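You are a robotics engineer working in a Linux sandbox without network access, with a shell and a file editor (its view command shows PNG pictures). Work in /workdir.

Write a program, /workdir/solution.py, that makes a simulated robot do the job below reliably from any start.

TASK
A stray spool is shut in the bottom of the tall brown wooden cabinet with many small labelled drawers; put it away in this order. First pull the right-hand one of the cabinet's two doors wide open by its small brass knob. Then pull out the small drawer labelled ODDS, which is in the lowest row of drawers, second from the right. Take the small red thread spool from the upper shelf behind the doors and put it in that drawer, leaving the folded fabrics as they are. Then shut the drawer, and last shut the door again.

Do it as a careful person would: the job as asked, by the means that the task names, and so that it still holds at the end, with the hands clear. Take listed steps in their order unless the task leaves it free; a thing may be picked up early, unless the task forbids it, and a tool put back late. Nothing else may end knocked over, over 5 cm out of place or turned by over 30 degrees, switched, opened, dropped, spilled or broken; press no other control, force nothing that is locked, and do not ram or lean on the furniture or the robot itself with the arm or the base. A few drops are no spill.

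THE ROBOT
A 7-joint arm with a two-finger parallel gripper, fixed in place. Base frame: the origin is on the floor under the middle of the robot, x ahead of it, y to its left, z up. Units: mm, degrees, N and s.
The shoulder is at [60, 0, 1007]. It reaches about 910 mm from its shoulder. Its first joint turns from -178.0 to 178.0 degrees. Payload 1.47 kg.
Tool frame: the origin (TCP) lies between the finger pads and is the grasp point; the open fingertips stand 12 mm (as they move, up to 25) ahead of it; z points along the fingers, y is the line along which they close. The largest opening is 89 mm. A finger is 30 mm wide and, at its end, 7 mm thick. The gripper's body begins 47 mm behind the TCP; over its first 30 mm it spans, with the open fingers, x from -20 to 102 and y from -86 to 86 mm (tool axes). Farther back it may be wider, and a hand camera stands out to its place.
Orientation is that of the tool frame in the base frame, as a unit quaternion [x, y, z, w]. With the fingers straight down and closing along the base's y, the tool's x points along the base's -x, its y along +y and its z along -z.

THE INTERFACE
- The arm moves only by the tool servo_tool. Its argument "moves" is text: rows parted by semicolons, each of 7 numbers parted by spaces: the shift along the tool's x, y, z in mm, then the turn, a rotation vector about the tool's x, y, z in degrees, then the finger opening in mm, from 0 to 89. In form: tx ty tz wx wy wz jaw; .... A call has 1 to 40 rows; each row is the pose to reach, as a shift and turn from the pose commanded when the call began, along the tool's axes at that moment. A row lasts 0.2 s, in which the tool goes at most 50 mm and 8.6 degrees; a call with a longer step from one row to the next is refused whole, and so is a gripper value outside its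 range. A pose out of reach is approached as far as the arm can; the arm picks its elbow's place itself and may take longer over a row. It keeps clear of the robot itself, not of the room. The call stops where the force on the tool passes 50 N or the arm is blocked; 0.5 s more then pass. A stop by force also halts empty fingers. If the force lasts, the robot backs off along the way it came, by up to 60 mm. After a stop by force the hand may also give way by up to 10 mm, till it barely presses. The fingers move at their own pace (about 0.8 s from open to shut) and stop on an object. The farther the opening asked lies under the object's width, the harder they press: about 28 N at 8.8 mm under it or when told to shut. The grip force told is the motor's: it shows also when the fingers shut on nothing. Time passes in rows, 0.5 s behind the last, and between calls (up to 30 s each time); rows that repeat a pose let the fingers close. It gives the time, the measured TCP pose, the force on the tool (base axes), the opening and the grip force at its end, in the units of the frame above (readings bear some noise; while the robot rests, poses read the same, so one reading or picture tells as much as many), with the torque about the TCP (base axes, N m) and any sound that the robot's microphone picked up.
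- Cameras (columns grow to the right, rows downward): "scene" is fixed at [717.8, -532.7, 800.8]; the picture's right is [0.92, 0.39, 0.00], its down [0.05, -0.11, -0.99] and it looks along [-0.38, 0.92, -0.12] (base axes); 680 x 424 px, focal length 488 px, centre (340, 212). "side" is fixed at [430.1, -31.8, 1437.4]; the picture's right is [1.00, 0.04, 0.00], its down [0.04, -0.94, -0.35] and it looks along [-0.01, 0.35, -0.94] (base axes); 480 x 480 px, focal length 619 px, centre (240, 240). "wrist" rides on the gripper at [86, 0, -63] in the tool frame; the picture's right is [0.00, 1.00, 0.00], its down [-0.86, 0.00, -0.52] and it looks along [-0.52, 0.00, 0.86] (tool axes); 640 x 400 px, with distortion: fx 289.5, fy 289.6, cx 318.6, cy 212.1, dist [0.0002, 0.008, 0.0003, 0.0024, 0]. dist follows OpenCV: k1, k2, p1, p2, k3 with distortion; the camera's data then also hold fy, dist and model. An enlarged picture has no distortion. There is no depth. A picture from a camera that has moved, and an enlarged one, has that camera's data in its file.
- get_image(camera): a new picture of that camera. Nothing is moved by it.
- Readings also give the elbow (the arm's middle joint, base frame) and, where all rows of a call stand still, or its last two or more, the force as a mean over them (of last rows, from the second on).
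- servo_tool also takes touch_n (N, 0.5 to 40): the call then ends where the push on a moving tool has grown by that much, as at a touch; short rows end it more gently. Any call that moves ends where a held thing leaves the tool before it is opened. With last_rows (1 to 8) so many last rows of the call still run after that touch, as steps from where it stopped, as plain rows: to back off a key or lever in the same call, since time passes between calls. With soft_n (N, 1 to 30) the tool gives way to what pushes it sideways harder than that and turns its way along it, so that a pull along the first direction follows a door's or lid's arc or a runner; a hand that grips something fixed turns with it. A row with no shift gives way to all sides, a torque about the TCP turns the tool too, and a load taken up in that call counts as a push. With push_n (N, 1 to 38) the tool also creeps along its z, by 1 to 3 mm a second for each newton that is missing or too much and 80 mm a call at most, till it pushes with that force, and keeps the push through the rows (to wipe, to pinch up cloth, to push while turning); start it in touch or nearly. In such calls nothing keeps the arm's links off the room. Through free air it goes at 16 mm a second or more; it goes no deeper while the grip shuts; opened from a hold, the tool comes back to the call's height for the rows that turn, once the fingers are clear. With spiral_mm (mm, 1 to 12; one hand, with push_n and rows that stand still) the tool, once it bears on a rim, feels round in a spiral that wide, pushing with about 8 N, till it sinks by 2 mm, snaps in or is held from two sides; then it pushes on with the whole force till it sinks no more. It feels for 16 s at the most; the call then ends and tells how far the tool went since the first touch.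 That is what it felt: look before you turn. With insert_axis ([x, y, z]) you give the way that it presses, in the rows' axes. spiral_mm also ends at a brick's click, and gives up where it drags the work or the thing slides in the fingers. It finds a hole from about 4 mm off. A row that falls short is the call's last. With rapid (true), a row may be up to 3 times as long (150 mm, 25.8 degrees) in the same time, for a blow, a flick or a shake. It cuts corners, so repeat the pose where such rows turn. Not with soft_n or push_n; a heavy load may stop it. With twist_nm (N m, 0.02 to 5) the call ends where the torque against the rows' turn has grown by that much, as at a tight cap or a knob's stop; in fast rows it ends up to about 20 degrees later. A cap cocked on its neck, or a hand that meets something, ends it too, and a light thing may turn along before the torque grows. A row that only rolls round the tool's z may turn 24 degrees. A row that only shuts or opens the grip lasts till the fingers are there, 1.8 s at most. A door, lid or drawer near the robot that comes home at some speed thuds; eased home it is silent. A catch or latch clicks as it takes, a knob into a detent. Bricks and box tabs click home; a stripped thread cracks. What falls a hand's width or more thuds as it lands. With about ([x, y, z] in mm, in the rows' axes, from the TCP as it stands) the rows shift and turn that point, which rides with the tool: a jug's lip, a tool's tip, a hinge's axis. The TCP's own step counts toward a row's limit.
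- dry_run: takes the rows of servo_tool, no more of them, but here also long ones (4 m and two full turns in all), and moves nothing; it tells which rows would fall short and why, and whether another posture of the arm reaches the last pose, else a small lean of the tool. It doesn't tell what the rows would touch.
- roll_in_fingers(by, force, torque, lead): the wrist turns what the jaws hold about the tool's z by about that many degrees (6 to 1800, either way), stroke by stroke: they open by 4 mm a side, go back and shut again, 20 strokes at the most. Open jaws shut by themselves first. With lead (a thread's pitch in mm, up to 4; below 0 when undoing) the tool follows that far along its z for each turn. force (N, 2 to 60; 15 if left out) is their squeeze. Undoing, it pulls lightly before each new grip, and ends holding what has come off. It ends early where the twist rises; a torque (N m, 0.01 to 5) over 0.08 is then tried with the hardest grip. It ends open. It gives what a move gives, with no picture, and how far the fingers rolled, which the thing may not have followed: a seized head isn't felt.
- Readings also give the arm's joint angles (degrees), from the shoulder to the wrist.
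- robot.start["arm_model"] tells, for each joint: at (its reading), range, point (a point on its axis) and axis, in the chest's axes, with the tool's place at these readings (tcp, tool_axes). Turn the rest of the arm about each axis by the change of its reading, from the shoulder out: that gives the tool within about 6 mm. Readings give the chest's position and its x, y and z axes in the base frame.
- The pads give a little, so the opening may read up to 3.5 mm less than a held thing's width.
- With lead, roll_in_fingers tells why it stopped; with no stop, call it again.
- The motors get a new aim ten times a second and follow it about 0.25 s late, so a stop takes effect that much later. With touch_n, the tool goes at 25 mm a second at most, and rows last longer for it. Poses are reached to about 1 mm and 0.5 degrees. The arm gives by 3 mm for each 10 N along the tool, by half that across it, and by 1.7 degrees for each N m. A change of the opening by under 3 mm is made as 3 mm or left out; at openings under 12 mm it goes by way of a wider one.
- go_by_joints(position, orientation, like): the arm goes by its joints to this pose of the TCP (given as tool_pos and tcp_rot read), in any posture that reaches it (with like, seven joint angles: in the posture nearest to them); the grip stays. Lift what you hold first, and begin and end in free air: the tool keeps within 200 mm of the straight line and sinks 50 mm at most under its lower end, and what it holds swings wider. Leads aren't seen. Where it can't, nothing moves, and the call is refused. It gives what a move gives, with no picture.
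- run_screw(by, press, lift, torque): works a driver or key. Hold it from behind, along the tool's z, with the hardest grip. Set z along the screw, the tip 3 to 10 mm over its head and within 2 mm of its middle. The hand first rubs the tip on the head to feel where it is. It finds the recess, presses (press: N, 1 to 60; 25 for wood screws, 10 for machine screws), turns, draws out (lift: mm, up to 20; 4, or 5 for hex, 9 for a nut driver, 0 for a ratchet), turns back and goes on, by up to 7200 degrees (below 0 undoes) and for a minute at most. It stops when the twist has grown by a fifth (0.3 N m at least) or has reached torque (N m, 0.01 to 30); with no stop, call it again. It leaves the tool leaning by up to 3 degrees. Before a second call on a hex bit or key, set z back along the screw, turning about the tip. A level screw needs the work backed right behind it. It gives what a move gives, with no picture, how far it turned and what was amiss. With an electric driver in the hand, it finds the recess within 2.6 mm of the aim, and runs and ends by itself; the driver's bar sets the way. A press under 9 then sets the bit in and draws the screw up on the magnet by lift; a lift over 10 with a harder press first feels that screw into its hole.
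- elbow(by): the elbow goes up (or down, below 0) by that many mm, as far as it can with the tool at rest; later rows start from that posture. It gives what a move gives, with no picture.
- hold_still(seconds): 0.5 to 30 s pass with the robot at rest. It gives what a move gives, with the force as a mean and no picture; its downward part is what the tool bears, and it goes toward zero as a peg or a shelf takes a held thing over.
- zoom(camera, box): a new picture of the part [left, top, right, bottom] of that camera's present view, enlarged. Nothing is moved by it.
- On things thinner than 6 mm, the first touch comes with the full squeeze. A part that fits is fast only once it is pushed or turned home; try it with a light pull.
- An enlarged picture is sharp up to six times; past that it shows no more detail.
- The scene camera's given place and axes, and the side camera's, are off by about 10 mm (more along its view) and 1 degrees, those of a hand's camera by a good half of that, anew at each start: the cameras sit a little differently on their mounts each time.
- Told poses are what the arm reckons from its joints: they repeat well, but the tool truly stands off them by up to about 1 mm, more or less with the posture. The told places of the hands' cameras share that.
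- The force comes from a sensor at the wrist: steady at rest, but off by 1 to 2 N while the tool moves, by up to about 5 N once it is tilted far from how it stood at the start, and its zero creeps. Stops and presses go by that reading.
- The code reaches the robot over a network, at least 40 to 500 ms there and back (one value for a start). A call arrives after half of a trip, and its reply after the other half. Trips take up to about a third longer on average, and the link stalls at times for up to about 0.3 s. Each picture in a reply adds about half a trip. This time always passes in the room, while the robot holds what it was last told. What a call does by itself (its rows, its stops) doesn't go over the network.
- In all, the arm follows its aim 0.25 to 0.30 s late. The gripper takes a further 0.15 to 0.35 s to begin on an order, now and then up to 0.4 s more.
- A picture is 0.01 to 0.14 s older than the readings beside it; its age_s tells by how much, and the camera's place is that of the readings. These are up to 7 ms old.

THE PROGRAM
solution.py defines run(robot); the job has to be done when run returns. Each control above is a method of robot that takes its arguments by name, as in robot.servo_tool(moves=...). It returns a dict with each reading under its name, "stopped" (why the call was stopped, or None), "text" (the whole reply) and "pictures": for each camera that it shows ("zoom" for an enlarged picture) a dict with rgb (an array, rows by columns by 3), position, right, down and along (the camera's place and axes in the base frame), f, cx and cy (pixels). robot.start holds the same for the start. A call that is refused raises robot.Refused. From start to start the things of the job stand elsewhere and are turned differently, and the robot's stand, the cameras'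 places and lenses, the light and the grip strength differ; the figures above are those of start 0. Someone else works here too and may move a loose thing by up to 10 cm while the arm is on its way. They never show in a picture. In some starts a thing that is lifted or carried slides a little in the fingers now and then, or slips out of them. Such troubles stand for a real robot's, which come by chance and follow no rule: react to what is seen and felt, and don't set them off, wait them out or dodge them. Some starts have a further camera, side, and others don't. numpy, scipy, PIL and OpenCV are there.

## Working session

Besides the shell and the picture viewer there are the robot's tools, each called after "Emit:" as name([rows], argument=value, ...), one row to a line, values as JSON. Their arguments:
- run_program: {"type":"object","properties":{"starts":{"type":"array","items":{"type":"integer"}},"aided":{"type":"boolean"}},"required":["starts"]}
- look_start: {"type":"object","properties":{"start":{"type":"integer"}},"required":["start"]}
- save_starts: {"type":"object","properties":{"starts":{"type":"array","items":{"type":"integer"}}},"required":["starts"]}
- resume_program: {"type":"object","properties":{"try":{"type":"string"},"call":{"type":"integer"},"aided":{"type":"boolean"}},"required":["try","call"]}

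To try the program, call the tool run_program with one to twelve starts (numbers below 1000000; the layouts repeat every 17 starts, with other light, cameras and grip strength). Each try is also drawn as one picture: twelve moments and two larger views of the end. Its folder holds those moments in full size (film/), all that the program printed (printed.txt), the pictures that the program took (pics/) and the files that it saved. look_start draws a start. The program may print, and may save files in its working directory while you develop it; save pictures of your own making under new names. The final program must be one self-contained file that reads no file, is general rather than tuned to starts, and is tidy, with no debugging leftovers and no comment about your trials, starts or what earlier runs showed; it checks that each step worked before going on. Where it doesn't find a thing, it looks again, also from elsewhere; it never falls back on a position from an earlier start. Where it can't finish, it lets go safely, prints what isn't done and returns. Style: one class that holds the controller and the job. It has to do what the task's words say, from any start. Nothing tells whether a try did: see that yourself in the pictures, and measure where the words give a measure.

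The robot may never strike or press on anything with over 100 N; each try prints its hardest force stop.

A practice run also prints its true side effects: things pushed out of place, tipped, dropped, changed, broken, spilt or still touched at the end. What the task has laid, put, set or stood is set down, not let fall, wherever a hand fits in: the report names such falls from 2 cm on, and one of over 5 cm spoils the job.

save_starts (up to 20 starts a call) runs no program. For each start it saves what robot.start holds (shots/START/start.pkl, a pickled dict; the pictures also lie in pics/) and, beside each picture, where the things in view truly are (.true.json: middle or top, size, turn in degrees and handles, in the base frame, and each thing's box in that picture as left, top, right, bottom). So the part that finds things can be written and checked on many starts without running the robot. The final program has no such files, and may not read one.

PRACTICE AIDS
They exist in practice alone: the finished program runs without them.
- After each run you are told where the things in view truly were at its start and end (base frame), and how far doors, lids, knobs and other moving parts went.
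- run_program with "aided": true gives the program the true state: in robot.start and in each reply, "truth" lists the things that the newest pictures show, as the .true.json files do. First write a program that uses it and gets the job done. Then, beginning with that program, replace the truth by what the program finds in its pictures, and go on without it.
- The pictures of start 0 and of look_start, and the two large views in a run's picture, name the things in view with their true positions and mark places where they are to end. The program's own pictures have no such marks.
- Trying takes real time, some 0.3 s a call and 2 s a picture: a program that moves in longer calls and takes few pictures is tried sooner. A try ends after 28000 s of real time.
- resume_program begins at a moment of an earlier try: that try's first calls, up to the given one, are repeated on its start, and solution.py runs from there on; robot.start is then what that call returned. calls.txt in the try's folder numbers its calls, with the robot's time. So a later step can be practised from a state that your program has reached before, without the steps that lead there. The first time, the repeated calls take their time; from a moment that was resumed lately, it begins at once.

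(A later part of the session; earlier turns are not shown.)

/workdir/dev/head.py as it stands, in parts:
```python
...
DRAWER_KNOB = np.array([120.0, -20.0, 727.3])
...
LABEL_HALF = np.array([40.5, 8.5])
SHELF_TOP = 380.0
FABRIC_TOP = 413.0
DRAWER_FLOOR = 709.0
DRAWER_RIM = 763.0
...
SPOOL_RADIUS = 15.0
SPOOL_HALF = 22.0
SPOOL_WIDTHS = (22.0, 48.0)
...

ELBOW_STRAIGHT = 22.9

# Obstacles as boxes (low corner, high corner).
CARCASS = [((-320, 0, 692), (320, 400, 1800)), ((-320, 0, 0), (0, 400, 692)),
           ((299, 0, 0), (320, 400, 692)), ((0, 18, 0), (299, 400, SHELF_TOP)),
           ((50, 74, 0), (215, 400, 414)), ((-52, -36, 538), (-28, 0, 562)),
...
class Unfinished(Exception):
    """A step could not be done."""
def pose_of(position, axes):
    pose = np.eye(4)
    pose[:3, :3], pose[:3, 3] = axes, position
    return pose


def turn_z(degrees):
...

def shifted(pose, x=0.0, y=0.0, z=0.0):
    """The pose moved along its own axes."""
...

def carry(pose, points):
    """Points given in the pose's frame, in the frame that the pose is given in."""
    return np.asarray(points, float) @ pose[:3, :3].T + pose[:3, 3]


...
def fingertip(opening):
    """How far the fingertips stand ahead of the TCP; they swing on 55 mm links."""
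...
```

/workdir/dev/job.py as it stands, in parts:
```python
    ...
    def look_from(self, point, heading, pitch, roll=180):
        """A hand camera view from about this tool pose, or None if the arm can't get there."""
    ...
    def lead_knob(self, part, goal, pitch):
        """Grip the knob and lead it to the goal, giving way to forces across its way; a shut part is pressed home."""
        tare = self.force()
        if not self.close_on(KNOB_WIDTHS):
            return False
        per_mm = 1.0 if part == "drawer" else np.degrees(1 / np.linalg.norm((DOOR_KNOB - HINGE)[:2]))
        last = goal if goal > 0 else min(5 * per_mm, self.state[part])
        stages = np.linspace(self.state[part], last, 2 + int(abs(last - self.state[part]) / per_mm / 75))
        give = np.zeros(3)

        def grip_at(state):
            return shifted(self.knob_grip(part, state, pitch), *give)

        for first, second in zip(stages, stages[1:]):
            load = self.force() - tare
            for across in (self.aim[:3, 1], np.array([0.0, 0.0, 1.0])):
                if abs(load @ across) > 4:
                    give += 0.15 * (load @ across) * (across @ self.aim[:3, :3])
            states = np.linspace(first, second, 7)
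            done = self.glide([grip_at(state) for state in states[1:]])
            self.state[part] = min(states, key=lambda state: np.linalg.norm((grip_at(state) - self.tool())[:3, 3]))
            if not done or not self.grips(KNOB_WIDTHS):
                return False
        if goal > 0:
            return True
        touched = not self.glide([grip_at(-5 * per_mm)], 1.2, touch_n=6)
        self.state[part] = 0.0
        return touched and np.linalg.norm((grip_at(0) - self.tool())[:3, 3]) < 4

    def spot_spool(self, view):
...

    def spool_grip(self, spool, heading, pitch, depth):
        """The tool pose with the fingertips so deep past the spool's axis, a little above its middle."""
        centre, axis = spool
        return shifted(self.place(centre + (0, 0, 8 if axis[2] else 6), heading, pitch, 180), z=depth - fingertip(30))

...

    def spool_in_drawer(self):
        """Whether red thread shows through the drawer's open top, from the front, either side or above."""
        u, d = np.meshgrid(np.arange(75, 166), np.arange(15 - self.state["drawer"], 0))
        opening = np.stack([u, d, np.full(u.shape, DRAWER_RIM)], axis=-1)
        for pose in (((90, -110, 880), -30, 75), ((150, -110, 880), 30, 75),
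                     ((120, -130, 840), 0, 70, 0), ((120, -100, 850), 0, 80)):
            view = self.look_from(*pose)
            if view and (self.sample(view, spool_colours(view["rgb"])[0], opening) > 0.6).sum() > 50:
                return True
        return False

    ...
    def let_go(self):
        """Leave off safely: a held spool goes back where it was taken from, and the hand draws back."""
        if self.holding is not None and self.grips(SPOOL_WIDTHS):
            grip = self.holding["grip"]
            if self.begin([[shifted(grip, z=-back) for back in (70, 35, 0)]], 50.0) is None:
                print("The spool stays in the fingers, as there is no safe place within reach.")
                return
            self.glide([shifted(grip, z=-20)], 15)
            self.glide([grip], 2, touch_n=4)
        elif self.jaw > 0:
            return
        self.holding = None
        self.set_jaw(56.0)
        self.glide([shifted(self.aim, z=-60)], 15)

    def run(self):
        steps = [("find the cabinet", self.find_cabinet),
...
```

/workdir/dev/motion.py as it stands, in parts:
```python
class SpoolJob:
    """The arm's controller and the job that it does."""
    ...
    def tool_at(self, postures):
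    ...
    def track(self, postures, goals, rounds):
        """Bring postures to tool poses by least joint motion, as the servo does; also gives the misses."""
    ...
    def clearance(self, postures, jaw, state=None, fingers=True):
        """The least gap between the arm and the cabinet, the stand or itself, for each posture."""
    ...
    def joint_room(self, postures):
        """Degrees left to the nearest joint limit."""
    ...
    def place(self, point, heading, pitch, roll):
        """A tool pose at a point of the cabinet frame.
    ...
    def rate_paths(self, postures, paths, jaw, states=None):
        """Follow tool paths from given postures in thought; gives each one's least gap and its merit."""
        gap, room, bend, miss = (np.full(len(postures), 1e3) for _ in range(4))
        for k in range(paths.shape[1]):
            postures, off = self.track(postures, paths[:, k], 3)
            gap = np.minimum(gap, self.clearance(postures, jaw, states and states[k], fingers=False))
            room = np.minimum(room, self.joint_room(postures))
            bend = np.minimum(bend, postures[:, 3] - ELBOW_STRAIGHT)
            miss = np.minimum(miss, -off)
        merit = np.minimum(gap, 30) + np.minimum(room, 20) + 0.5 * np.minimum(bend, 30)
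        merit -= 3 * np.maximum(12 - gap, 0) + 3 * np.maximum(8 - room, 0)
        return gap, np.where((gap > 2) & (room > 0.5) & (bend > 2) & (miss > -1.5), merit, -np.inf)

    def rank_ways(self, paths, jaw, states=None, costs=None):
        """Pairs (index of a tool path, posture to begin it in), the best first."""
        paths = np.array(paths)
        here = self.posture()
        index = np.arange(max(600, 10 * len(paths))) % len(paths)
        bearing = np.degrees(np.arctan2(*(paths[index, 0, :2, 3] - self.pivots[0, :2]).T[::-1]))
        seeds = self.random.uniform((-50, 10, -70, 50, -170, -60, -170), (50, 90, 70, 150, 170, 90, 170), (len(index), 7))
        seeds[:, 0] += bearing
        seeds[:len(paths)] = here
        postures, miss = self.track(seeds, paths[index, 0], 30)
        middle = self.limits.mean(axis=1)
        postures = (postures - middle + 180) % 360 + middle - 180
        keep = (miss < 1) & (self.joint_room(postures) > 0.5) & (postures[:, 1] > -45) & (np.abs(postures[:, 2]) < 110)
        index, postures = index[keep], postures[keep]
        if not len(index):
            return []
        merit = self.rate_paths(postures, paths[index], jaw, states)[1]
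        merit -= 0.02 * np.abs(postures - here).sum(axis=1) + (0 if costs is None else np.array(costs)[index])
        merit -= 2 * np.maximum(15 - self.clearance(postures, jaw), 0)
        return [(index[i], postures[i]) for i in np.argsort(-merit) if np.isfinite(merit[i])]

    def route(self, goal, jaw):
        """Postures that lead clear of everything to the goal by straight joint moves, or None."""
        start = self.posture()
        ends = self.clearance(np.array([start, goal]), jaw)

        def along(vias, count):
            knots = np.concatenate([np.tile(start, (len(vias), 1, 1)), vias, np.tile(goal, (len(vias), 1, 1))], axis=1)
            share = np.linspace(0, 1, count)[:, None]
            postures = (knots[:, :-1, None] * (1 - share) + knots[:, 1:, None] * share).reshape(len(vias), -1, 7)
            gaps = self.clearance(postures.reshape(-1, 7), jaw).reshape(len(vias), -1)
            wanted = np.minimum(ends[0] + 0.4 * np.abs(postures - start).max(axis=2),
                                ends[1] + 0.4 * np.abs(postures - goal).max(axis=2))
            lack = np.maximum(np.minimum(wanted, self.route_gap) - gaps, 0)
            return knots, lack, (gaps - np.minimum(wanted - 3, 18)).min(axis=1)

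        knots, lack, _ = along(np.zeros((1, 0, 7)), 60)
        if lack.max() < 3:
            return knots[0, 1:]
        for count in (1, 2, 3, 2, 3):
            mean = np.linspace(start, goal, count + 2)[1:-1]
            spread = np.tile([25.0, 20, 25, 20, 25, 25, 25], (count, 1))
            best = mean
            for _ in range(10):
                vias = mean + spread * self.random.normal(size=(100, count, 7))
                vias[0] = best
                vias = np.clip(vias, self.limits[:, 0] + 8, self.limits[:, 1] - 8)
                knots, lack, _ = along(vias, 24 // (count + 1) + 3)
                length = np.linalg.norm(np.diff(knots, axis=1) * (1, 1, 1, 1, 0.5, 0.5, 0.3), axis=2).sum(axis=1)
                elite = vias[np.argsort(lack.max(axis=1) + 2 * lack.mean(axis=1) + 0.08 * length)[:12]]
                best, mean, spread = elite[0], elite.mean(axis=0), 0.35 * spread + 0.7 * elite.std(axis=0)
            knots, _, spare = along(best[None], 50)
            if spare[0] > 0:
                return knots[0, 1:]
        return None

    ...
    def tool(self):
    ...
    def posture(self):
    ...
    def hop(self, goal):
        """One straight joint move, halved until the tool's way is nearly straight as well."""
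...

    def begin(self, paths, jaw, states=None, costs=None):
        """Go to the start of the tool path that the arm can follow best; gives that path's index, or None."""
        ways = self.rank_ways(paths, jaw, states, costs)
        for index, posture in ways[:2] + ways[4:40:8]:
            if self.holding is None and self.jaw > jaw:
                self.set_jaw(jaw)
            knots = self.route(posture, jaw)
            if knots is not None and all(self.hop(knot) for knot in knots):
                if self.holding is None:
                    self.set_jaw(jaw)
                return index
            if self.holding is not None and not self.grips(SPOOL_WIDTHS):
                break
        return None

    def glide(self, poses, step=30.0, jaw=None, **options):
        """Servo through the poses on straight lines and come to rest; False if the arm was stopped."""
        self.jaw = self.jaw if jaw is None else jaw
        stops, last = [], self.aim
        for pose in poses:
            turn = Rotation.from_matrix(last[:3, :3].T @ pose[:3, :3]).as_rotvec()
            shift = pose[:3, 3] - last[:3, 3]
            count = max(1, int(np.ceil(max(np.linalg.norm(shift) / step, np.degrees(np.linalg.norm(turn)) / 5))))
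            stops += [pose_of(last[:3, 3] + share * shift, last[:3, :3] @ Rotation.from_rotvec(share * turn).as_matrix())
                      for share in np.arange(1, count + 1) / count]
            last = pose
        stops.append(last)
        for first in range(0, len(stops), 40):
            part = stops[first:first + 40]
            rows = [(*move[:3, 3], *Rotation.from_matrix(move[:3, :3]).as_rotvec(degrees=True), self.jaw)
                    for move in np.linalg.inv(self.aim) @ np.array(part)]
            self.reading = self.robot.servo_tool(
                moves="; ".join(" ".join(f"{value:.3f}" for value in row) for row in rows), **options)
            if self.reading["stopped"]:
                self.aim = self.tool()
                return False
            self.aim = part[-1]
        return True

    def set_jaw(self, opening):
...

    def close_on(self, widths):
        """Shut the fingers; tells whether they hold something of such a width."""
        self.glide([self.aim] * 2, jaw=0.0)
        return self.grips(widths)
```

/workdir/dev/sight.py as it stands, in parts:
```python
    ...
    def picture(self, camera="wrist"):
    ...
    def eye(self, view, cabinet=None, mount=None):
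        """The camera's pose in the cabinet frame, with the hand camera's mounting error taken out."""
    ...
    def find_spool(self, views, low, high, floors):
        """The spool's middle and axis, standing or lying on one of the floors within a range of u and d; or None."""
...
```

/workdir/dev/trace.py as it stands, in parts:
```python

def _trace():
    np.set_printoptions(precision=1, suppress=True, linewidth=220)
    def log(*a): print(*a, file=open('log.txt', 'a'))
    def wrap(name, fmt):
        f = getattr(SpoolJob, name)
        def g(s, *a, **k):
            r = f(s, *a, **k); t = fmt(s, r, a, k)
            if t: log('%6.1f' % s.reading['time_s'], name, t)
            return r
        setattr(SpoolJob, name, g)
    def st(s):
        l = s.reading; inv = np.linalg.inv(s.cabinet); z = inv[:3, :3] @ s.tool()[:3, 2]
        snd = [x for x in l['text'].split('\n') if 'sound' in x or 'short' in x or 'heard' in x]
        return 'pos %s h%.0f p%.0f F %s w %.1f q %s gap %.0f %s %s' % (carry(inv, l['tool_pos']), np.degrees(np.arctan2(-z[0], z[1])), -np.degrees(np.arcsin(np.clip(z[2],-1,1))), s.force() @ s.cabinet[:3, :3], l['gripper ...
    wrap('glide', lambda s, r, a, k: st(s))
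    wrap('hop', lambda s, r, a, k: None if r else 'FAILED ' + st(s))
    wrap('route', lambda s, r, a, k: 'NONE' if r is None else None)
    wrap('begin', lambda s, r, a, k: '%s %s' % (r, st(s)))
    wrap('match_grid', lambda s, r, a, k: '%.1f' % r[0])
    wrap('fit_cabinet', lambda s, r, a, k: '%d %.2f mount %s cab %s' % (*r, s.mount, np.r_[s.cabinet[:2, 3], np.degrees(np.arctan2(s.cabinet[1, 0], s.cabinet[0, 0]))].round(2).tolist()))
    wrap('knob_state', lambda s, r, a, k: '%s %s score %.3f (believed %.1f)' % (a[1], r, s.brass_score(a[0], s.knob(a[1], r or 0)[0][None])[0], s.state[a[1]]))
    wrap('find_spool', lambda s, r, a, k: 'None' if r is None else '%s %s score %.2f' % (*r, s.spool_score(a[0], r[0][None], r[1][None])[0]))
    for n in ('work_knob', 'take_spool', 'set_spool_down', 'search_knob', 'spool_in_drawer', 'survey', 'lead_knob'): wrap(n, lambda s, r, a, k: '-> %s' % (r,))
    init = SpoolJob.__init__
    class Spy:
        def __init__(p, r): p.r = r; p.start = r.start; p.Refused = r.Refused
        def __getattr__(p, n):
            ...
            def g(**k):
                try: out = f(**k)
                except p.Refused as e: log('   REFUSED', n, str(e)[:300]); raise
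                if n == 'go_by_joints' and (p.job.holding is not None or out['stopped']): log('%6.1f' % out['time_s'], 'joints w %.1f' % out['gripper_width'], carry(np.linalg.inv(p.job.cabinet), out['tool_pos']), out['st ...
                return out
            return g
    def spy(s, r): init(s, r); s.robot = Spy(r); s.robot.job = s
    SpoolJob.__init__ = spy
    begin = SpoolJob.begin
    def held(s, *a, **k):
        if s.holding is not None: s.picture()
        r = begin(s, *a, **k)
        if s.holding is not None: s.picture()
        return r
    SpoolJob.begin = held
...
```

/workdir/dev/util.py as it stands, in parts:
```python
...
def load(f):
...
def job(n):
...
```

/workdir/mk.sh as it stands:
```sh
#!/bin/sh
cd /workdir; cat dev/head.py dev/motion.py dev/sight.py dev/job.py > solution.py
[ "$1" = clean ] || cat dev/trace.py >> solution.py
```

```bash
cd /workdir; f=""; for s in 0 2 9 13; do f="$f $(ls runs/010_start$s/pics/*_wrist.png | sed -n '11,12p')"; done; python mont.py 4 400 $f; grep -h -A9 "take_spool" runs/010_start0/log.txt | cut -c1-150;  grep -h -B5 -A10 "take_spool" runs/010_start9/log.txt | cut -c1-150; grep -h find_spool runs/010_start{0,2,6}/log.txt
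```

```text
  89.3 take_spool -> True
  92.1 joints w 29.5 [-132.3 -185.9  479.4]  
  94.1 joints w 29.5 [-385.8 -405.3  738. ]  
  96.5 joints w 29.5 [120.6 -76.5 853.4]  
  96.5 begin 1 pos [120.6 -76.5 853.4] h0 p62 F [-0.1  0.2  0.1] w 29.5 q [41, 31, -23, 98, -138, -33, -54] gap 41  
  98.6 glide pos [118.7 -75.5 783.4] h0 p62 F [-0.2  0.1  0.3] w 0.0 q [32, 36, -13, 102, -131, -24, -65] gap 36 stopped in row 6: the held thing left
 101.0 glide pos [118.7 -75.8 783.4] h0 p62 F [-0.1  0.1  0.1] w 40.0 q [32, 36, -13, 102, -131, -24, -65] gap 36  
 103.2 glide pos [120.1 -76.4 853.5] h0 p62 F [-0.1 -0.1 -0.1] w 40.0 q [41, 31, -23, 98, -137, -33, -54] gap 41  
 103.2 set_spool_down -> False
 109.9 glide pos [  90.2 -109.9  879.8] h-29 p75 F [-0.1 -0.1  0.1] w 49.9 q [18, 8, 17, 127, -14, 31, -149] gap 55  
  69.1 glide pos [138.5   5.  429.1] h15 p25 F [ 0.2  0.1 -0.4] w 55.6 q [30, 101, -12, 63, -165, 47, 8] gap 32  
  71.5 glide pos [131.2  31.3 416.4] h15 p25 F [ 0.2  0.1 -0.4] w 55.6 q [27, 110, -12, 44, -165, 38, 5] gap 28  
  73.3 glide pos [131.6  31.2 416.2] h15 p25 F [ 0.3 -0.  -0.3] w 29.7 q [27, 110, -12, 44, -165, 38, 5] gap 28  
  74.8 glide pos [132.8  26.1 426.7] h15 p25 F [ 0.3  0.1 -0.6] w 29.7 q [28, 105, -12, 53, -165, 41, 7] gap 23  
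  76.6 glide pos [149.9 -29.7 446.1] h15 p25 F [ 0.3  0.2 -0.5] w 29.7 q [34, 93, -12, 79, -165, 54, 11] gap 49  
  76.6 take_spool -> True
  78.8 joints w 29.7 [-107.4 -174.5  496.4]  
  80.2 joints w 29.7 [-314.5 -517.6  607. ]  
  83.0 joints w 29.7 [118.4 -76.8 852.5]  
  83.0 begin 1 pos [118.4 -76.8 852.5] h0 p62 F [ 0.2  0.1 -0.2] w 29.7 q [59, 42, -48, 89, -149, -36, 6] gap 41  
  86.0 glide pos [122.1 -76.5 783.2] h0 p62 F [ 0.   0.1 -0.3] w 29.7 q [55, 46, -42, 93, -145, -27, 2] gap 36  
  90.7 glide pos [121.9 -75.9 758.1] h0 p62 F [0.  0.3 0.6] w 29.7 q [54, 48, -40, 93, -143, -24, 1] gap 14 stopped in row 21: the force on the tool c
  92.7 glide pos [121.9 -76.  757.9] h0 p62 F [0.1 0.3 0.1] w 40.2 q [54, 48, -40, 93, -143, -24, 1] gap 14  
  95.2 glide pos [119.3 -76.9 852.9] h-0 p62 F [ 0.1  0.1 -0.2] w 40.2 q [60, 43, -50, 89, -147, -37, 4] gap 41  
  95.2 set_spool_down -> True
  99.5 glide pos [  90.1 -109.9  880. ] h-30 p75 F [ 0.   0.2 -0.2] w 50.4 q [58, 59, -59, 62, -142, -70, 40] gap 31  
  69.0 find_spool [114.6  60.6 402. ] [0. 0. 1.] score 0.88
  78.7 find_spool [116.   58.6 402. ] [0. 0. 1.] score 0.98
  78.7 find_spool [116.2  60.2 402. ] [0. 0. 1.] score 0.88
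  76.7 find_spool [112.6  48.4 402. ] [0. 0. 1.] score 0.89
  85.8 find_spool [113.   48.6 402. ] [0. 0. 1.] score 0.94
  85.8 find_spool [112.6  48.4 402. ] [0. 0. 1.] score 0.91
  70.0 find_spool [128.4  45.  402. ] [0. 0. 1.] score 0.90
  75.0 find_spool [128.   43.6 402. ] [0. 0. 1.] score 0.89
  75.0 find_spool [128.4  44.6 402. ] [0. 0. 1.] score 0.89
```

View /workdir/v.png

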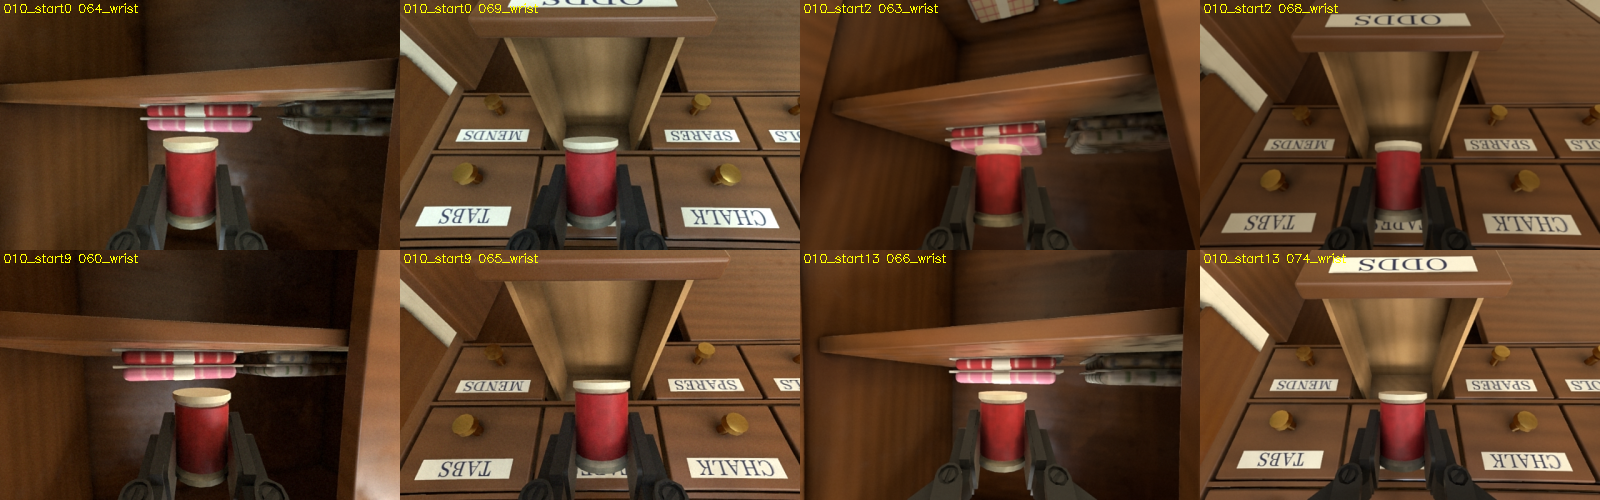

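```bash
cd /workdir; python - <<'E'
p='dev/trace.py'; s=open(p).read()
a=s.index("                if n == 'go_by_joints' and"); b=s.index("                return out")
s=s[:a]+'''                if n == 'go_by_joints':
                    off = np.abs(np.array(out['joint angles']) - k['like']).max()
                    if p.job.holding is not None or out['stopped'] or off > 4: log('%6.1f' % out['time_s'], 'joints' + ' OFF' * int(off > 4), 'w %.1f' % out['gripper_width'], carry(np.linalg.inv(p.job.cabinet), out['tool_pos']), 'from', p.job.posture().round().tolist(), 'like', np.round(k['like']).tolist(), 'got', np.round(out['joint angles']).tolist(), (out['stopped'] or '')[:60], [x for x in out['text'].split('\\n') if 'heard' in x] or '')
'''+s[b:]
a=s.index("    begin = SpoolJob.begin"); s=s[:a]+'_trace()\n'
open(p,'w').write(s)
E
./mk.sh
```

```text
(no output)
```

Emit:
run_program(starts=[13])

```text
start 13: the program ran to its end; ended at 186 s after 94 calls; force stops 0; side effects: none; picture: runs/011_start13/film.png
truly, at the start (base frame, mm): button cabinet right door middle [624.0, -200.0, 381.0], turned to 0.0 degrees (shut 0.0, open 100.0); odds drawer middle [694.0, -170.0, 728.0], slid to 0.0 (shut 0.0, open 144.0); white large button drawer middle [694.0, 190.0, 898.0], slid to 0.0 (shut 0.0, open 144.0); bobbins drawer middle [694.0, 190.0, 813.0], slid to 0.0 (shut 0.0, open 144.0); grey large button drawer middle [694.0, 70.0, 898.0], slid to 0.0 (shut 0.0, open 144.0); blanks drawer middle [694.0, 70.0, 813.0], slid to 0.0 (shut 0.0, open 144.0); blue large button drawer middle [694.0, 190.0, 983.0], slid to 0.0 (shut 0.0, open 144.0); floss drawer middle [694.0, 190.0, 728.0], slid to 0.0 (shut 0.0, open 144.0); purple large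 button drawer middle [694.0, 70.0, 983.0], slid to 0.0 (shut 0.0, open 144.0); spools drawer middle [694.0, 70.0, 728.0], slid to 0.0 (shut 0.0, open 144.0); pink large button drawer middle [694.0, 190.0, 1068.0], slid to 0.0 (shut 0.0, open 144.0); black large button drawer middle [694.0, -50.0, 898.0], slid to 0.0 (shut 0.0, open 144.0); chalk drawer middle [694.0, -50.0, 813.0], slid to 0.0 (shut 0.0, open 144.0); orange large button drawer middle [694.0, 70.0, 1068.0], slid to 0.0 (shut 0.0, open 144.0); brown large button drawer middle [694.0, -50.0, 983.0], slid to 0.0 (shut 0.0, open 144.0); spares drawer middle [694.0, -50.0, 728.0], slid to 0.0 (shut 0.0, open 144.0)
truly, at the end (base frame, mm): button cabinet right door middle [624.0, -200.0, 381.0], turned to -0.0 degrees (shut 0.0, open 100.0); odds drawer middle [694.0, -170.0, 728.0], slid to 0.0 (shut 0.0, open 144.0); chalk drawer middle [694.0, -50.0, 813.0], slid to 0.0 (shut 0.0, open 144.0); black large button drawer middle [694.0, -50.0, 898.0], slid to 0.0 (shut 0.0, open 144.0); tapes drawer middle [694.0, -170.0, 813.0], slid to 0.0 (shut 0.0, open 144.0); thimbles drawer middle [694.0, -170.0, 898.0], slid to 0.0 (shut 0.0, open 144.0); spares drawer middle [694.0, -50.0, 728.0], slid to 0.0 (shut 0.0, open 144.0); brown large button drawer middle [694.0, -50.0, 983.0], slid to 0.0 (shut 0.0, open 144.0); blanks drawer middle [694.0, 70.0, 813.0], slid to 0.0 (shut 0.0, open 144.0); grey large button drawer middle [694.0, 70.0, 898.0], slid to 0.0 (shut 0.0, open 144.0); beige large button drawer middle [694.0, -170.0, 983.0], slid to 0.0 (shut 0.0, open 144.0); spools drawer middle [694.0, 70.0, 728.0], slid to 0.0 (shut 0.0, open 144.0); purple large button drawer middle [694.0, 70.0, 983.0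], slid to 0.0 (shut 0.0, open 144.0); yellow large button drawer middle [694.0, -50.0, 1068.0], slid to 0.0 (shut 0.0, open 144.0); tabs drawer middle [694.0, -290.0, 813.0], slid to 0.0 (shut 0.0, open 144.0); snaps drawer middle [694.0, -290.0, 898.0], slid to 0.0 (shut 0.0, open 144.0)
truly, parts that move: button cabinet right door turns from 0 (shut) to 100 (open) degrees: 0 at the start, 0 to 95.3 on the way, -0 at the end; odds drawer slides from 0 (shut) to 144 (open) mm: 0 at the start, 0 to 137.6 on the way, 0 at the end; white large button drawer slides from 0 (shut) to 144 (open) mm: 0 at the start, 0 to 0 on the way, 0 at the end; bobbins drawer slides from 0 (shut) to 144 (open) mm: 0 at the start, 0 to 0 on the way, 0 at the end; grey large button drawer slides from 0 (shut) to 144 (open) mm: 0 at the start, 0 to 0 on the way, 0 at the end; blanks drawer slides from 0 (shut) to 144 (open) mm: 0 at the start, 0 to 0 on the way, 0 at the end; blue large button drawer slides from 0 (shut) to 144 (open) mm: 0 at the start, 0 to 0 on the way, 0 at the end; floss drawer slides from 0 (shut) to 144 (open) mm: 0 at the start, 0 to 0 on the way, 0 at the end
The spool is in the drawer ODDS; the drawer and the door are shut.
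```

```bash
cd /workdir; grep -E "joints|REFUSED|FAILED" runs/011_start13/log.txt | cut -c1-300
```

```text
  11.0 joints OFF w 50.0 [   7.5 -163.1  810.5] from [-6.0, -18.0, 18.0, 155.0, -60.0, 30.0, -77.0] like [-32.0, 6.0, 4.0, 146.0, -108.0, -15.0, -96.0] got [-26.0, 6.0, -2.0, 148.0, -103.0, -15.0, -102.0]  
  78.8 joints OFF w 49.5 [ 203.4 -219.   391.5] from [-31.0, 86.0, 5.0, 112.0, 80.0, 1.0, -81.0] like [-18.0, 90.0, -3.0, 100.0, 40.0, -23.0, -123.0] got [-16.0, 90.0, -6.0, 102.0, 34.0, -22.0, -114.0]  
  97.2 joints w 29.5 [  40.7 -134.1  423.7] from [2.0, 97.0, -21.0, 89.0, -2.0, -48.0, -151.0] like [-14.0, 93.0, -14.0, 102.0, -38.0, -50.0, -152.0] got [-12.0, 94.0, -16.0, 101.0, -38.0, -51.0, -150.0]  
  98.9 joints w 29.5 [ 312.  -406.4  454.8] from [-12.0, 94.0, -16.0, 101.0, -38.0, -51.0, -150.0] like [-25.0, 90.0, -41.0, 114.0, -50.0, -37.0, -129.0] got [-25.0, 90.0, -41.0, 114.0, -51.0, -37.0, -128.0]  
 101.5 joints w 29.5 [ 398.8 -746.3  644.6] from [-25.0, 90.0, -41.0, 114.0, -51.0, -37.0, -128.0] like [-37.0, 87.0, -66.0, 127.0, -62.0, -22.0, -108.0] got [-37.0, 86.0, -66.0, 126.0, -62.0, -22.0, -108.0]  
 104.0 joints w 29.5 [ 456.3 -417.7  747.2] from [-37.0, 86.0, -66.0, 126.0, -62.0, -22.0, -108.0] like [-26.0, 56.0, -66.0, 120.0, -83.0, -39.0, -97.0] got [-27.0, 54.0, -64.0, 120.0, -84.0, -37.0, -97.0]  
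 105.7 joints w 29.5 [ 357.3 -227.5  965.2] from [-27.0, 54.0, -64.0, 120.0, -84.0, -37.0, -97.0] like [-15.0, 25.0, -66.0, 114.0, -104.0, -55.0, -86.0] got [-16.0, 24.0, -65.0, 114.0, -105.0, -54.0, -85.0]  
 107.2 joints w 29.5 [118.9 -75.3 853.3] from [-16.0, 24.0, -65.0, 114.0, -105.0, -54.0, -85.0] like [10.0, 32.0, -50.0, 108.0, -122.0, -43.0, -73.0] got [10.0, 32.0, -49.0, 108.0, -123.0, -43.0, -72.0]  
 185.3 joints OFF w 50.5 [  19.9 -200.4  850.2] from [21.0, 22.0, -30.0, 133.0, 150.0, 6.0, 29.0] like [39.0, -13.0, -46.0, 148.0, 150.0, -11.0, 20.0] got [40.0, -14.0, -43.0, 150.0, 140.0, -11.0, 32.0]  
```

```bash
cd /workdir; cat dev/fake.py; cat > t.py <<'E'
exec(open('dev/util.py').read())
s=job(13); s.state={'door':96,'drawer':138}; s.holding={}; s.route_gap=35
stop=np.array([16,36,-14,108,-147,-42,4.]); goal=np.array([-35,22,6,110,-154,-26,-50.]); st=np.array([21,95,-29,90,-162,51,34.])
inv=np.linalg.inv(s.cabinet)
for k in np.arange(-1,1.6,.2):
    q=stop+k*(stop-goal); print('%.1f'%k,q,carry(inv,s.tool_at(q)[0,:3,3]),s.clearance(q[None],39.5))
print(s.limits)
E
OMP_NUM_THREADS=1 python t.py; sed -n '48,58p' runs/010_start13/calls.txt; ls runs/010_start13/film
```

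```text
"""Kinematic stand-in for the robot, for offline checks of the planner."""
import pickle,json,time,numpy as np
from scipy.spatial.transform import Rotation
class Fake:
    class Refused(Exception): pass
    def __init__(f,n,M):
        f.M=M; f.start=pickle.load(open(f'/workdir/shots/{n}/start.pkl','rb'))
        f.start['truth']=[t for c in f.start['pictures'] for t in json.load(open(f'/workdir/shots/{n}/pics/000_{c}.true.json'))['things']]
        f.k=M.SpoolJob(f); f.q=np.array(f.start['joint angles'],float); f.w=89; f.t=0; f.hops=0
    def rd(f):
        T=f.k.tool_at(f.q)[0]
        return {'time_s':round(f.t,1),'tool_pos':T[:3,3],'tcp_rot':Rotation.from_matrix(T[:3,:3]).as_quat(),'ft_force':[0,0,0],'gripper_width':f.w,'joint angles':[round(float(v),1) for v in f.q],'stopped':None,'text':''}
    def go_by_joints(f,position,orientation,like):
        f.t+=1+np.abs(f.q-like).max()/50; f.hops+=1; f.q=np.array(like); return f.rd()
    def servo_tool(f,moves,**k):
        T=f.k.tool_at(f.q)[0]
        for r in moves.split(';'):
            v=np.array(r.split(),float); f.w=max(v[6],24); f.t+=.2
            f.q=f.k.track(f.q[None],(T@f.M.pose_of(v[:3],Rotation.from_rotvec(v[3:6],degrees=True).as_matrix()))[None],3)[0][0]
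        f.t+=.7; return f.rd()
    def get_image(f,camera): return f.rd()
-1.0 [ -35.   22.    6.  110. -154.  -26.  -50.] [122.3 -80.2 847.5] [21.3]
-0.8 [ -24.8   24.8    2.   109.6 -152.6  -29.2  -39.2] [ 56.1 -78.6 824.8] [17.7]
-0.6 [ -14.6   27.6   -2.   109.2 -151.2  -32.4  -28.4] [ -7.4 -86.4 804.3] [4.1]
-0.4 [  -4.4   30.4   -6.   108.8 -149.8  -35.6  -17.6] [ -66.7 -102.6  786. ] [-13.6]
-0.2 [   5.8   33.2  -10.   108.4 -148.4  -38.8   -6.8] [-120.7 -125.8  770. ] [-6.5]
-0.0 [  16.   36.  -14.  108. -147.  -42.    4.] [-168.6 -154.5  756.3] [-12.4]
0.2 [  26.2   38.8  -18.   107.6 -145.6  -45.2   14.8] [-210.1 -187.4  744.8] [7.2]
0.4 [  36.4   41.6  -22.   107.2 -144.2  -48.4   25.6] [-245.3 -222.9  735.7] [19.9]
0.6 [  46.6   44.4  -26.   106.8 -142.8  -51.6   36.4] [-274.6 -259.9  728.7] [49.7]
0.8 [  56.8   47.2  -30.   106.4 -141.4  -54.8   47.2] [-298.6 -297.6  723.8] [81.7]
1.0 [  67.   50.  -34.  106. -140.  -58.   58.] [-317.9 -335.2  721. ] [79.7]
1.2 [  77.2   52.8  -38.   105.6 -138.6  -61.2   68.8] [-333.3 -372.7  720. ] [43.4]
1.4 [  87.4   55.6  -42.   105.2 -137.2  -64.4   79.6] [-345.4 -409.8  720.7] [16.2]
[[-175.  175.]
 [-116.  118.]
 [-175.  175.]
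 [  -3.  181.]
 [-175.  175.]
 [ -95.  178.]
 [-175.  175.]]
48 91.8 s servo_tool
49 93.6 s servo_tool
50 95.6 s servo_tool
51 95.9 s get_image
52 98.5 s go_by_joints
53 101.1 s go_by_joints
54 103.3 s go_by_joints
55 105.1 s go_by_joints
56 107.1 s go_by_joints
57 107.3 s get_image
58 109.5 s servo_tool
00_0s.png
01_11s.png
02_29s.png
03_42s.png
04_62s.png
05_76s.png
06_94s.png
07_107s.png
08_130s.png
09_147s.png
10_173s.png
11_184s.png
```

```bash
cd /workdir; nproc; cat > t.py <<'E'
exec(open('dev/util.py').read())
s=job(5); s.state={'door':96,'drawer':138}
s.reading=dict(s.reading); s.reading['joint angles']=[-35, 95, 51, 119, 9, -40, 86]
c=np.array([148,61,402.])
grips=list(product(range(-45,16,10),range(10,70,5),range(0,360,180),(11,7)))
paths=np.array([[shifted(s.place(c+(0,0,8),h,p,r),z=dep-fingertip(30)-b) for b in (70,35,0)] for h,p,r,dep in grips])
# IK at the end pose only
idx=np.repeat(np.arange(len(grips)),30)
bearing=np.degrees(np.arctan2(*(paths[idx,0,:2,3]-s.pivots[0,:2]).T[::-1]))
seeds=s.random.uniform((-50,10,-70,50,-170,-60,-170),(50,90,70,150,170,90,170),(len(idx),7)); seeds[:,0]+=bearing
q,miss=s.track(seeds,paths[idx,2],80); mid=s.limits.mean(1); q=(q-mid+180)%360+mid-180
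ok=(miss<1)&(s.joint_room(q)>0)
gap=s.clearance(q,56,fingers=False)
for g in range(len(grips)):
    m=ok&(idx==g)
    if m.any():
        i=np.nonzero(m)[0]; i=i[np.argmax(np.minimum(gap[i],15)+np.minimum(s.joint_room(q[i]),5))]; print(grips[g],m.sum(),q[i].round(),'gap %.0f'%gap[i])
E
OMP_NUM_THREADS=1 python t.py
```

```text
2
```

```bash
cd /workdir; cat >> t.py <<'E'
print(np.sort(miss)[:10], [grips[i] for i in idx[np.argsort(miss)[:10]]]); print(q[np.argsort(miss)[:10]].round())
print(carry(np.linalg.inv(s.cabinet),s.pivots[0]), carry(np.linalg.inv(s.cabinet),s.pivots[1]), carry(np.linalg.inv(s.cabinet),(688,338,402)))
qq=np.zeros((2000,7)); qq[:,3]=s.random.uniform(0,50,2000); qq[:,5]=s.random.uniform(-40,40,2000); qq[:,4]=s.random.choice([0,180],2000)
r=np.linalg.norm(s.tool_at(qq)[:,:3,3]-s.pivots[1],axis=1); print(r.max(),qq[r.argmax()])
print(np.linalg.norm(paths[:,2,:3,3]-s.pivots[1],axis=1).min())
E
OMP_NUM_THREADS=1 python t.py; head -14 runs/010_start5/log.txt | grep fit_cab | tail -1;  grep find_spool runs/010_start5/log.txt | head -1; python - <<'E'
import pickle
for n in (0,5,22,11,28):
    s=pickle.load(open(f'/workdir/shots/{n}/start.pkl','rb')); print(n,s['chest position'],s['arm_model']['point'][:2])
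E
```

```text
[7.3 7.4 7.4 7.4 7.4 7.4 7.4 7.4 7.4 7.4] [(-15, 55, 0, 7), (-15, 55, 180, 7), (-15, 55, 180, 7), (-15, 55, 180, 7), (-15, 55, 0, 7), (-15, 55, 0, 7), (-15, 55, 0, 7), (-15, 55, 0, 7), (-15, 55, 0, 7), (-15, 55, 0, 7)]
[[  28.  130. -176.    4. -180.   19.   -5.]
 [  27.  110.    3.   41.   -0.   -6.  175.]
 [  27.  110.    3.   41.   -0.   -6.  175.]
 [  27.  110.    3.   41.   -0.   -6.  175.]
 [  27.  110.    3.   41.   -0.   -6.   -5.]
 [  27.  110.    3.   41.   -0.   -6.   -5.]
 [  27.  110.    3.   41.   -0.   -6.   -5.]
 [  27.  110.    3.   41.   -0.   -6.   -5.]
 [  31.  150. -174.   41. -180.   36.   -5.]
 [  27.  110.    3.   41.   -0.   -6.   -5.]]
[ -57.7 -623.4 1007. ] [ -57.7 -623.4 1007. ] [147.5  59.5 402. ]
907.0456979088848 [  0.    0.    0.   22.8 180.   29.3   0. ]
913.5467521197752
  13.6 fit_cabinet 23 0.11 mount [ 2.9 -1.  -8.9 -0.2 -0.   0. ] cab [540.21, 399.76, -44.78]
  63.8 find_spool [148.   62.4 402. ] [0. 0. 1.] score 0.87
0 [-0.2, -0.1, 1006.9] [[60.0, 0.0, 0.0], [60.0, 0.0, 0.0]]
5 [0.0, 0.2, 1007.0] [[60.0, 0.0, 0.0], [60.0, 0.0, 0.0]]
22 [0.0, -0.0, 1007.1] [[60.0, 0.0, 0.0], [60.0, 0.0, 0.0]]
11 [0.2, -0.0, 1006.9] [[60.0, 0.0, 0.0], [60.0, 0.0, 0.0]]
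28 [-0.1, -0.1, 1007.1] [[60.0, 0.0, 0.0], [60.0, 0.0, 0.0]]
```

```bash
cd /workdir
python - <<'E'
p='dev/motion.py'; s=open(p).read()
old=s[s.index('    def begin(self'):s.index('    def glide(self')]
new='''    def travel(self, goal, jaw):
        """Go to a posture in short joint moves, planning anew if the arm strays from the planned way."""
        for _ in range(4):
            knots = self.route(goal, jaw)
            if knots is None:
                return False
            stages = [stage for first, second in zip(knots, knots[1:])
                      for stage in np.linspace(first, second, 2 + int(np.abs((second - first) * JOINT_SWEEP).max() / 45))[1:]]
            for stage in stages:
                gaps = self.clearance(np.linspace(self.posture(), stage, 25), jaw)
                if gaps.min() < min(gaps[0], gaps[-1], 18) - 5:
                    break
                if not self.hop(stage) or self.lost_spool():
                    return False
            else:
                return True
        return False

    def begin(self, paths, jaw, states=None, costs=None):
        """Go to the start of the tool path that the arm can follow best; gives that path's index, or None."""
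        ways = self.rank_ways(paths, jaw, states, costs)
        for index, posture in ways[:2] + ways[4:40:8]:
            if self.holding is None and self.jaw > jaw:
                self.set_jaw(jaw)
            if self.travel(posture, jaw) and np.isfinite(self.rate_paths(self.posture()[None], np.array([paths[index]]), jaw, states)):
                if self.holding is None:
                    self.set_jaw(jaw)
                return index
            if self.lost_spool():
                break
        return None

'''
s=s.replace(old,new)
s=s.replace('return knots[0, 1:]','return knots[0]')
s=s.replace('"""Postures that lead clear of everything to the goal by straight joint moves, or None."""','"""Postures from here to the goal, with straight joint moves clear of everything between them; or None."""')
s=s.replace('np.diff(knots, axis=1) * (1, 1, 1, 1, 0.5, 0.5, 0.3)','np.diff(knots, axis=1) * JOINT_SWEEP')
s=s.replace('''gives each one's least gap and its merit."""''','''gives each one's merit, -inf where it can't be done."""')'''.replace("')",""))
s=s.replace('return gap, np.where((gap > 2)','return np.where((gap > 2)').replace('paths[index], jaw, states)[1]','paths[index], jaw, states)')
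s=s.replace('self.track(postures, paths[:, k], 3)','self.track(postures, paths[:, k], 5)')
s=s.replace('''    def close_on(self''','''    def lost_spool(self):
        return self.holding is not None and not self.grips(SPOOL_WIDTHS)

    def close_on(self''')
open(p,'w').write(s)

p='dev/head.py'; s=open(p).read()
s=s.replace('ELBOW_STRAIGHT = 22.9\n','''# Holds on the spool: the height aimed at over its middle, and how far past it the fingertips go.
FIRM_HOLDS = [(8.0, 11.0), (10.0, 9.0)]
TIP_HOLDS = [(14.0, 7.0), (16.0, 5.5), (18.0, 4.0)]

ELBOW_STRAIGHT = 22.9
JOINT_SWEEP = np.array([1, 1, 1, 1, 0.5, 0.5, 0.3])
''')
s=s.replace('''def carry(pose''','''def raised(pose, height):
    return pose_of((0, 0, height), np.eye(3)) @ pose


def drawn_back(pose, distance):
    """The tool pose drawn back between the fingers' planes, rising by 25 degrees at the most."""
    flatter = max(np.arcsin(-pose[2, 2]) - np.radians(25), 0)
    return shifted(pose, x=distance * np.sin(flatter), z=-distance * np.cos(flatter))


def carry(pose''')
open(p,'w').write(s)

p='dev/job.py'; s=open(p).read()
old=s[s.index('    def spool_grip'):s.index('    def spool_in_drawer')]
new='''    def spool_grip(self, centre, heading, pitch, hold):
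        rise, depth = hold
        return shifted(self.place(np.add(centre, (0, 0, rise)), heading, pitch, 180), z=depth - fingertip(30))

    def take_spool(self, view, spool):
        """Grip the spool and draw it out over the shelf's edge; False if it must be looked for again."""
        centre, axis = spool
        upright = bool(axis[2])
        if upright:
            jaw, half = 56.0, SPOOL_HALF
            grips = list(product(range(-45, 46, 10), (23, 30, 37, 44, 50, 56), FIRM_HOLDS + TIP_HOLDS))
        else:
            jaw, half = 68.0, SPOOL_RADIUS
            square = (np.degrees(np.arctan2(axis[1], axis[0])) + 45) % 90 - 45
            grips = list(product(square + np.array([0, -10, 10]), (23, 30, 40, 50, 56), ((6.0, 10.0), (6.0, 6.0))))
        paths = [[drawn_back(self.spool_grip(centre, *grip), back) for back in (75, 45, 20, 0)] for grip in grips]
        costs = [0.6 * max(48 - pitch, 0) + 0.1 * abs(heading) + 5 * (11 - hold[1]) for heading, pitch, hold in grips]
        choice = self.begin(paths, jaw, costs=costs)
        if choice is None:
            return False
        close = self.picture()
        seen = self.spot_spool(close)
        if seen is None or bool(seen[1][2]) != upright or (np.abs(seen[0] - centre) > (4, 8, 1)).any():
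            return False
        centre = (self.find_spool([view, close], centre[:2] - 8, centre[:2] + 8, (centre[2] - half,)) or spool)[0]
        heading, pitch, hold = grips[choice]
        grip, standoff = self.spool_grip(centre, heading, pitch, hold), self.aim
        self.glide([drawn_back(grip, 55), drawn_back(grip, 30)], 15)
        self.glide([grip], 3, touch_n=5)
        if np.linalg.norm((self.tool() - grip)[:3, 3]) < min(hold[1] - 1, 6) and self.close_on(SPOOL_WIDTHS):
            self.holding = {"grip": self.aim, "pitch": pitch, "hold": hold, "half": half}
            nearer = min(25.0, centre[1] - SHELF_EDGE - SPOOL_RADIUS - 6)
            if hold in TIP_HOLDS and nearer > 6:
                grip = self.spool_grip(centre + turn_z(heading) @ (0, -nearer, 0), heading, pitch, hold)
                self.glide([raised(self.aim, 4), raised(grip, 4)], 4)
                self.glide([raised(grip, -5)], 1, touch_n=3)
            else:
                if self.glide([raised(drawn_back(self.aim, 6), 7)], 5):
                    self.glide([standoff], 15)
                if not self.lost_spool():
                    return True
            self.holding = None
        self.glide([self.aim] * 4, jaw=jaw)
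        self.glide([standoff], 15)
        return False

    def set_spool_down(self):
        """Lower the spool into the drawer till it touches the bottom, and let go."""
        held = self.holding
        spots = list(product((0, -30, 30, -60, 60), (62, 67, 75), (-55, -70, -85)))
        downs = [self.spool_grip((DRAWER_KNOB[0], d, DRAWER_FLOOR + held["half"] + 2), heading, pitch, held["hold"])
                 for heading, pitch, d in spots]
        paths = [[raised(down, height) for height in (100, 60, 30, 0)] for down in downs]
        costs = [2.5 * max(pitch - held["pitch"] - 15, 0) + 0.1 * abs(heading) for heading, pitch, _ in spots]
        width = self.reading["gripper_width"]
        for _ in range(3):
            choice = self.begin(paths, width + 10, costs=costs)
            if choice is not None and self.glide([paths[choice][2]], 15):
                self.glide([raised(downs[choice], -12)], 1.5, touch_n=4)
            if self.lost_spool() or (choice is not None and self.tool()[2, 3] < downs[choice][2, 3] + 22):
                break
            if choice is not None:
                self.glide([paths[choice][0]], 15)
        else:
            raise Unfinished("the spool could not be lowered into the drawer")
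        self.holding = None
        self.glide([self.aim] * 4, jaw=width + 11)
        if choice is not None:
            self.glide([paths[choice][0]], 12)

'''
s=s.replace(old,new)
s=s.replace('''            if self.begin([[shifted(grip, z=-back) for back in (70, 35, 0)]], 50.0) is None:''','''            if self.begin([[raised(drawn_back(grip, back), 5) for back in (75, 45, 20, 0)]], 50.0) is None:''')
s=s.replace('''            self.glide([shifted(grip, z=-20)], 15)
            self.glide([grip], 2, touch_n=4)''','''            self.glide([raised(grip, 7)], 5, touch_n=5)
            self.glide([raised(self.aim, -12)], 1.5, touch_n=4)''')
s=s.replace('''        self.glide([shifted(self.aim, z=-60)], 15)

    def run''','''        self.glide([drawn_back(self.aim, 60)], 15)

    def run''')
s=s.replace('min(5 * per_mm, self.state[part])','min(16 * per_mm, self.state[part])')
s=s.replace('''        touched = not self.glide([grip_at(-5 * per_mm)], 1.2, touch_n=6)''','''        touched = not self.glide([grip_at(last / 2), grip_at(-5 * per_mm)], 1.0, touch_n=6)''')
open(p,'w').write(s)
p='dev/head.py'; s=open(p).read()
s=s.replace('SHELF_TOP = 380.0\n','SHELF_TOP = 380.0\nSHELF_EDGE = 18.0\n').replace('((0, 18, 0), (299, 400, SHELF_TOP))','((0, SHELF_EDGE, 0), (299, 400, SHELF_TOP))')
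open(p,'w').write(s)
p='dev/trace.py'; s=open(p).read()
s=s.replace("wrap('begin', lambda s, r, a, k: '%s %s' % (r, st(s)))","wrap('begin', lambda s, r, a, k: '%s %s fk %.1f' % (r, st(s), np.linalg.norm((s.tool_at(s.posture())[0] - s.tool())[:3, 3])))\n    wrap('travel', lambda s, r, a, k: None if r else 'FAILED')")
s=s.replace("if p.job.holding is not None or out['stopped'] or off > 4:","if out['stopped'] or off > 8 or 'heard' in out['text'] or p.job.holding is not None and out['gripper_width'] < 28:").replace("int(off > 4)","int(off > 8)")
open(p,'w').write(s)
E
grep -n "gives each one" dev/motion.py; ./mk.sh clean
cat > t.py <<'E'
exec(open('dev/util.py').read())
for n,c in ((5,(147.5,60)),(5,(147.5,63)),(5,(140,39)),(0,(114,60)),(9,(130,42)),(6,(128,44)),(13,(112,63)),(2,(112,48))):
    s=job(n); s.state={'door':96,'drawer':138}; s.route_gap=35
    s.look_from.__func__
    s.begin([[s.place((135,-125,565),0,45,180)]],50.)
    c=np.array([*c,402.])
    grips=list(product(range(-45,46,10),(23,30,37,44,50,56),FIRM_HOLDS+TIP_HOLDS))
    paths=[[drawn_back(s.spool_grip(c,*g),b) for b in (75,45,20,0)] for g in grips]
    costs=[0.6*max(48-p,0)+0.1*abs(h)+5*(11-ho[1]) for h,p,ho in grips]
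    t=time.time(); w=s.rank_ways(paths,56.,None,costs); print(n,c,len(w),'%.1fs'%(time.time()-t))
    seen=[]
    for i,q in w:
        if i in seen: continue
        seen.append(i); q=q[None]; gaps=[]
        for P in paths[i]: q,m=s.track(q,P[None],8); gaps.append(s.clearance(q,56,fingers=False)[0])
        print('   ',grips[i],q[0].round(),np.round(gaps),'R %.1f'%np.linalg.norm(P[:3,3]-s.pivots[1]))
        if len(seen)==3: break
E
OMP_NUM_THREADS=1 python t.py
```

```text
109:        """Follow tool paths from given postures in thought; gives each one's merit, -inf where it can't be done."""
5 [147.5  60.  402. ] 12 0.8s
    (-5, 23, (18.0, 4.0)) [ 31. 116. -14.  32. 167.  37.  21.] [45. 33. 27. 33.] R 904.5
    (-15, 23, (18.0, 4.0)) [  39.  117.  -28.   32. -163.   33.   17.] [58. 50. 43. 35.] R 904.2
    (-25, 23, (18.0, 4.0)) [  32.  115.   -4.   32. -160.   34.   -8.] [34. 31. 25. 22.] R 904.3
5 [147.5  63.  402. ] 0 0.8s
5 [140.  39. 402.] 289 0.9s
    (5, 50, (8.0, 11.0)) [ 12. 116.  41.  39.  10.  -2. 105.] [33. 27. 31. 35.] R 900.4
    (-5, 30, (8.0, 11.0)) [ 33. 111. -14.  38. 165.  32.  24.] [45. 34. 28. 26.] R 900.2
    (-5, 50, (8.0, 11.0)) [ 18. 117.  33.  38.   7.  -9. 126.] [32. 27. 31. 39.] R 900.0
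0 [114.  60. 402.] 168 0.7s
    (5, 30, (10.0, 9.0)) [ 44. 112. -24.  40. 166.  36.  32.] [37. 31. 23. 20.] R 899.4
    (-5, 23, (8.0, 11.0)) [  44.  116.  -22.   36. -172.   37.   18.] [60. 40. 31. 31.] R 902.8
    (5, 50, (8.0, 11.0)) [ 25. 117.  37.  34.  18.  -5. 110.] [19. 21. 20. 24.] R 902.5
9 [130.  42. 402.] 139 0.9s
    (15, 23, (8.0, 11.0)) [  25.  110.   -8.   44. -167.   41.    2.] [48. 43. 35. 35.] R 895.1
    (5, 23, (8.0, 11.0)) [  23.  111.   -1.   42. -154.   42.  -12.] [50. 36. 28. 30.] R 895.3
    (15, 30, (8.0, 11.0)) [  30.  110.  -18.   42. -162.   29.    9.] [44. 31. 19. 15.] R 894.6
6 [128.  44. 402.] 194 1.0s
    (15, 50, (8.0, 11.0)) [  0. 109.  21.  55.   5. -23. 146.] [26. 23. 30. 34.] R 877.3
    (5, 50, (8.0, 11.0)) [ 11. 110.  14.  50.  26. -24. 148.] [30. 25. 25. 24.] R 877.4
    (15, 50, (10.0, 9.0)) [ -4. 110.  33.  56.  14. -24. 124.] [24. 20. 27. 29.] R 874.0
13 [112.  63. 402.] 169 1.0s
    (-15, 44, (8.0, 11.0)) [  -5.  111.  -18.   59.   -0.  -35. -157.] [24. 14. 20. 23.] R 861.4
    (5, 50, (8.0, 11.0)) [-37. 109.  20.  59. -40. -19. 168.] [18. 20. 17. 18.] R 861.9
    (-5, 44, (8.0, 11.0)) [ -18.  112.   -8.   54.  -22.  -35. -163.] [28. 19. 14. 12.] R 861.5
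2 [112.  48. 402.] 344 0.9s
    (-5, 50, (8.0, 11.0)) [-85. 111.  37.  60.   3. -20. 119.] [27. 24. 29. 30.] R 872.3
    (-15, 50, (8.0, 11.0)) [-74. 108.  21.  58.   7. -25. 145.] [23. 19. 21. 25.] R 872.2
    (15, 50, (8.0, 11.0)) [-94. 112.  44.  58.  -7.  -2. 101.] [22. 22. 30. 25.] R 873.2
```

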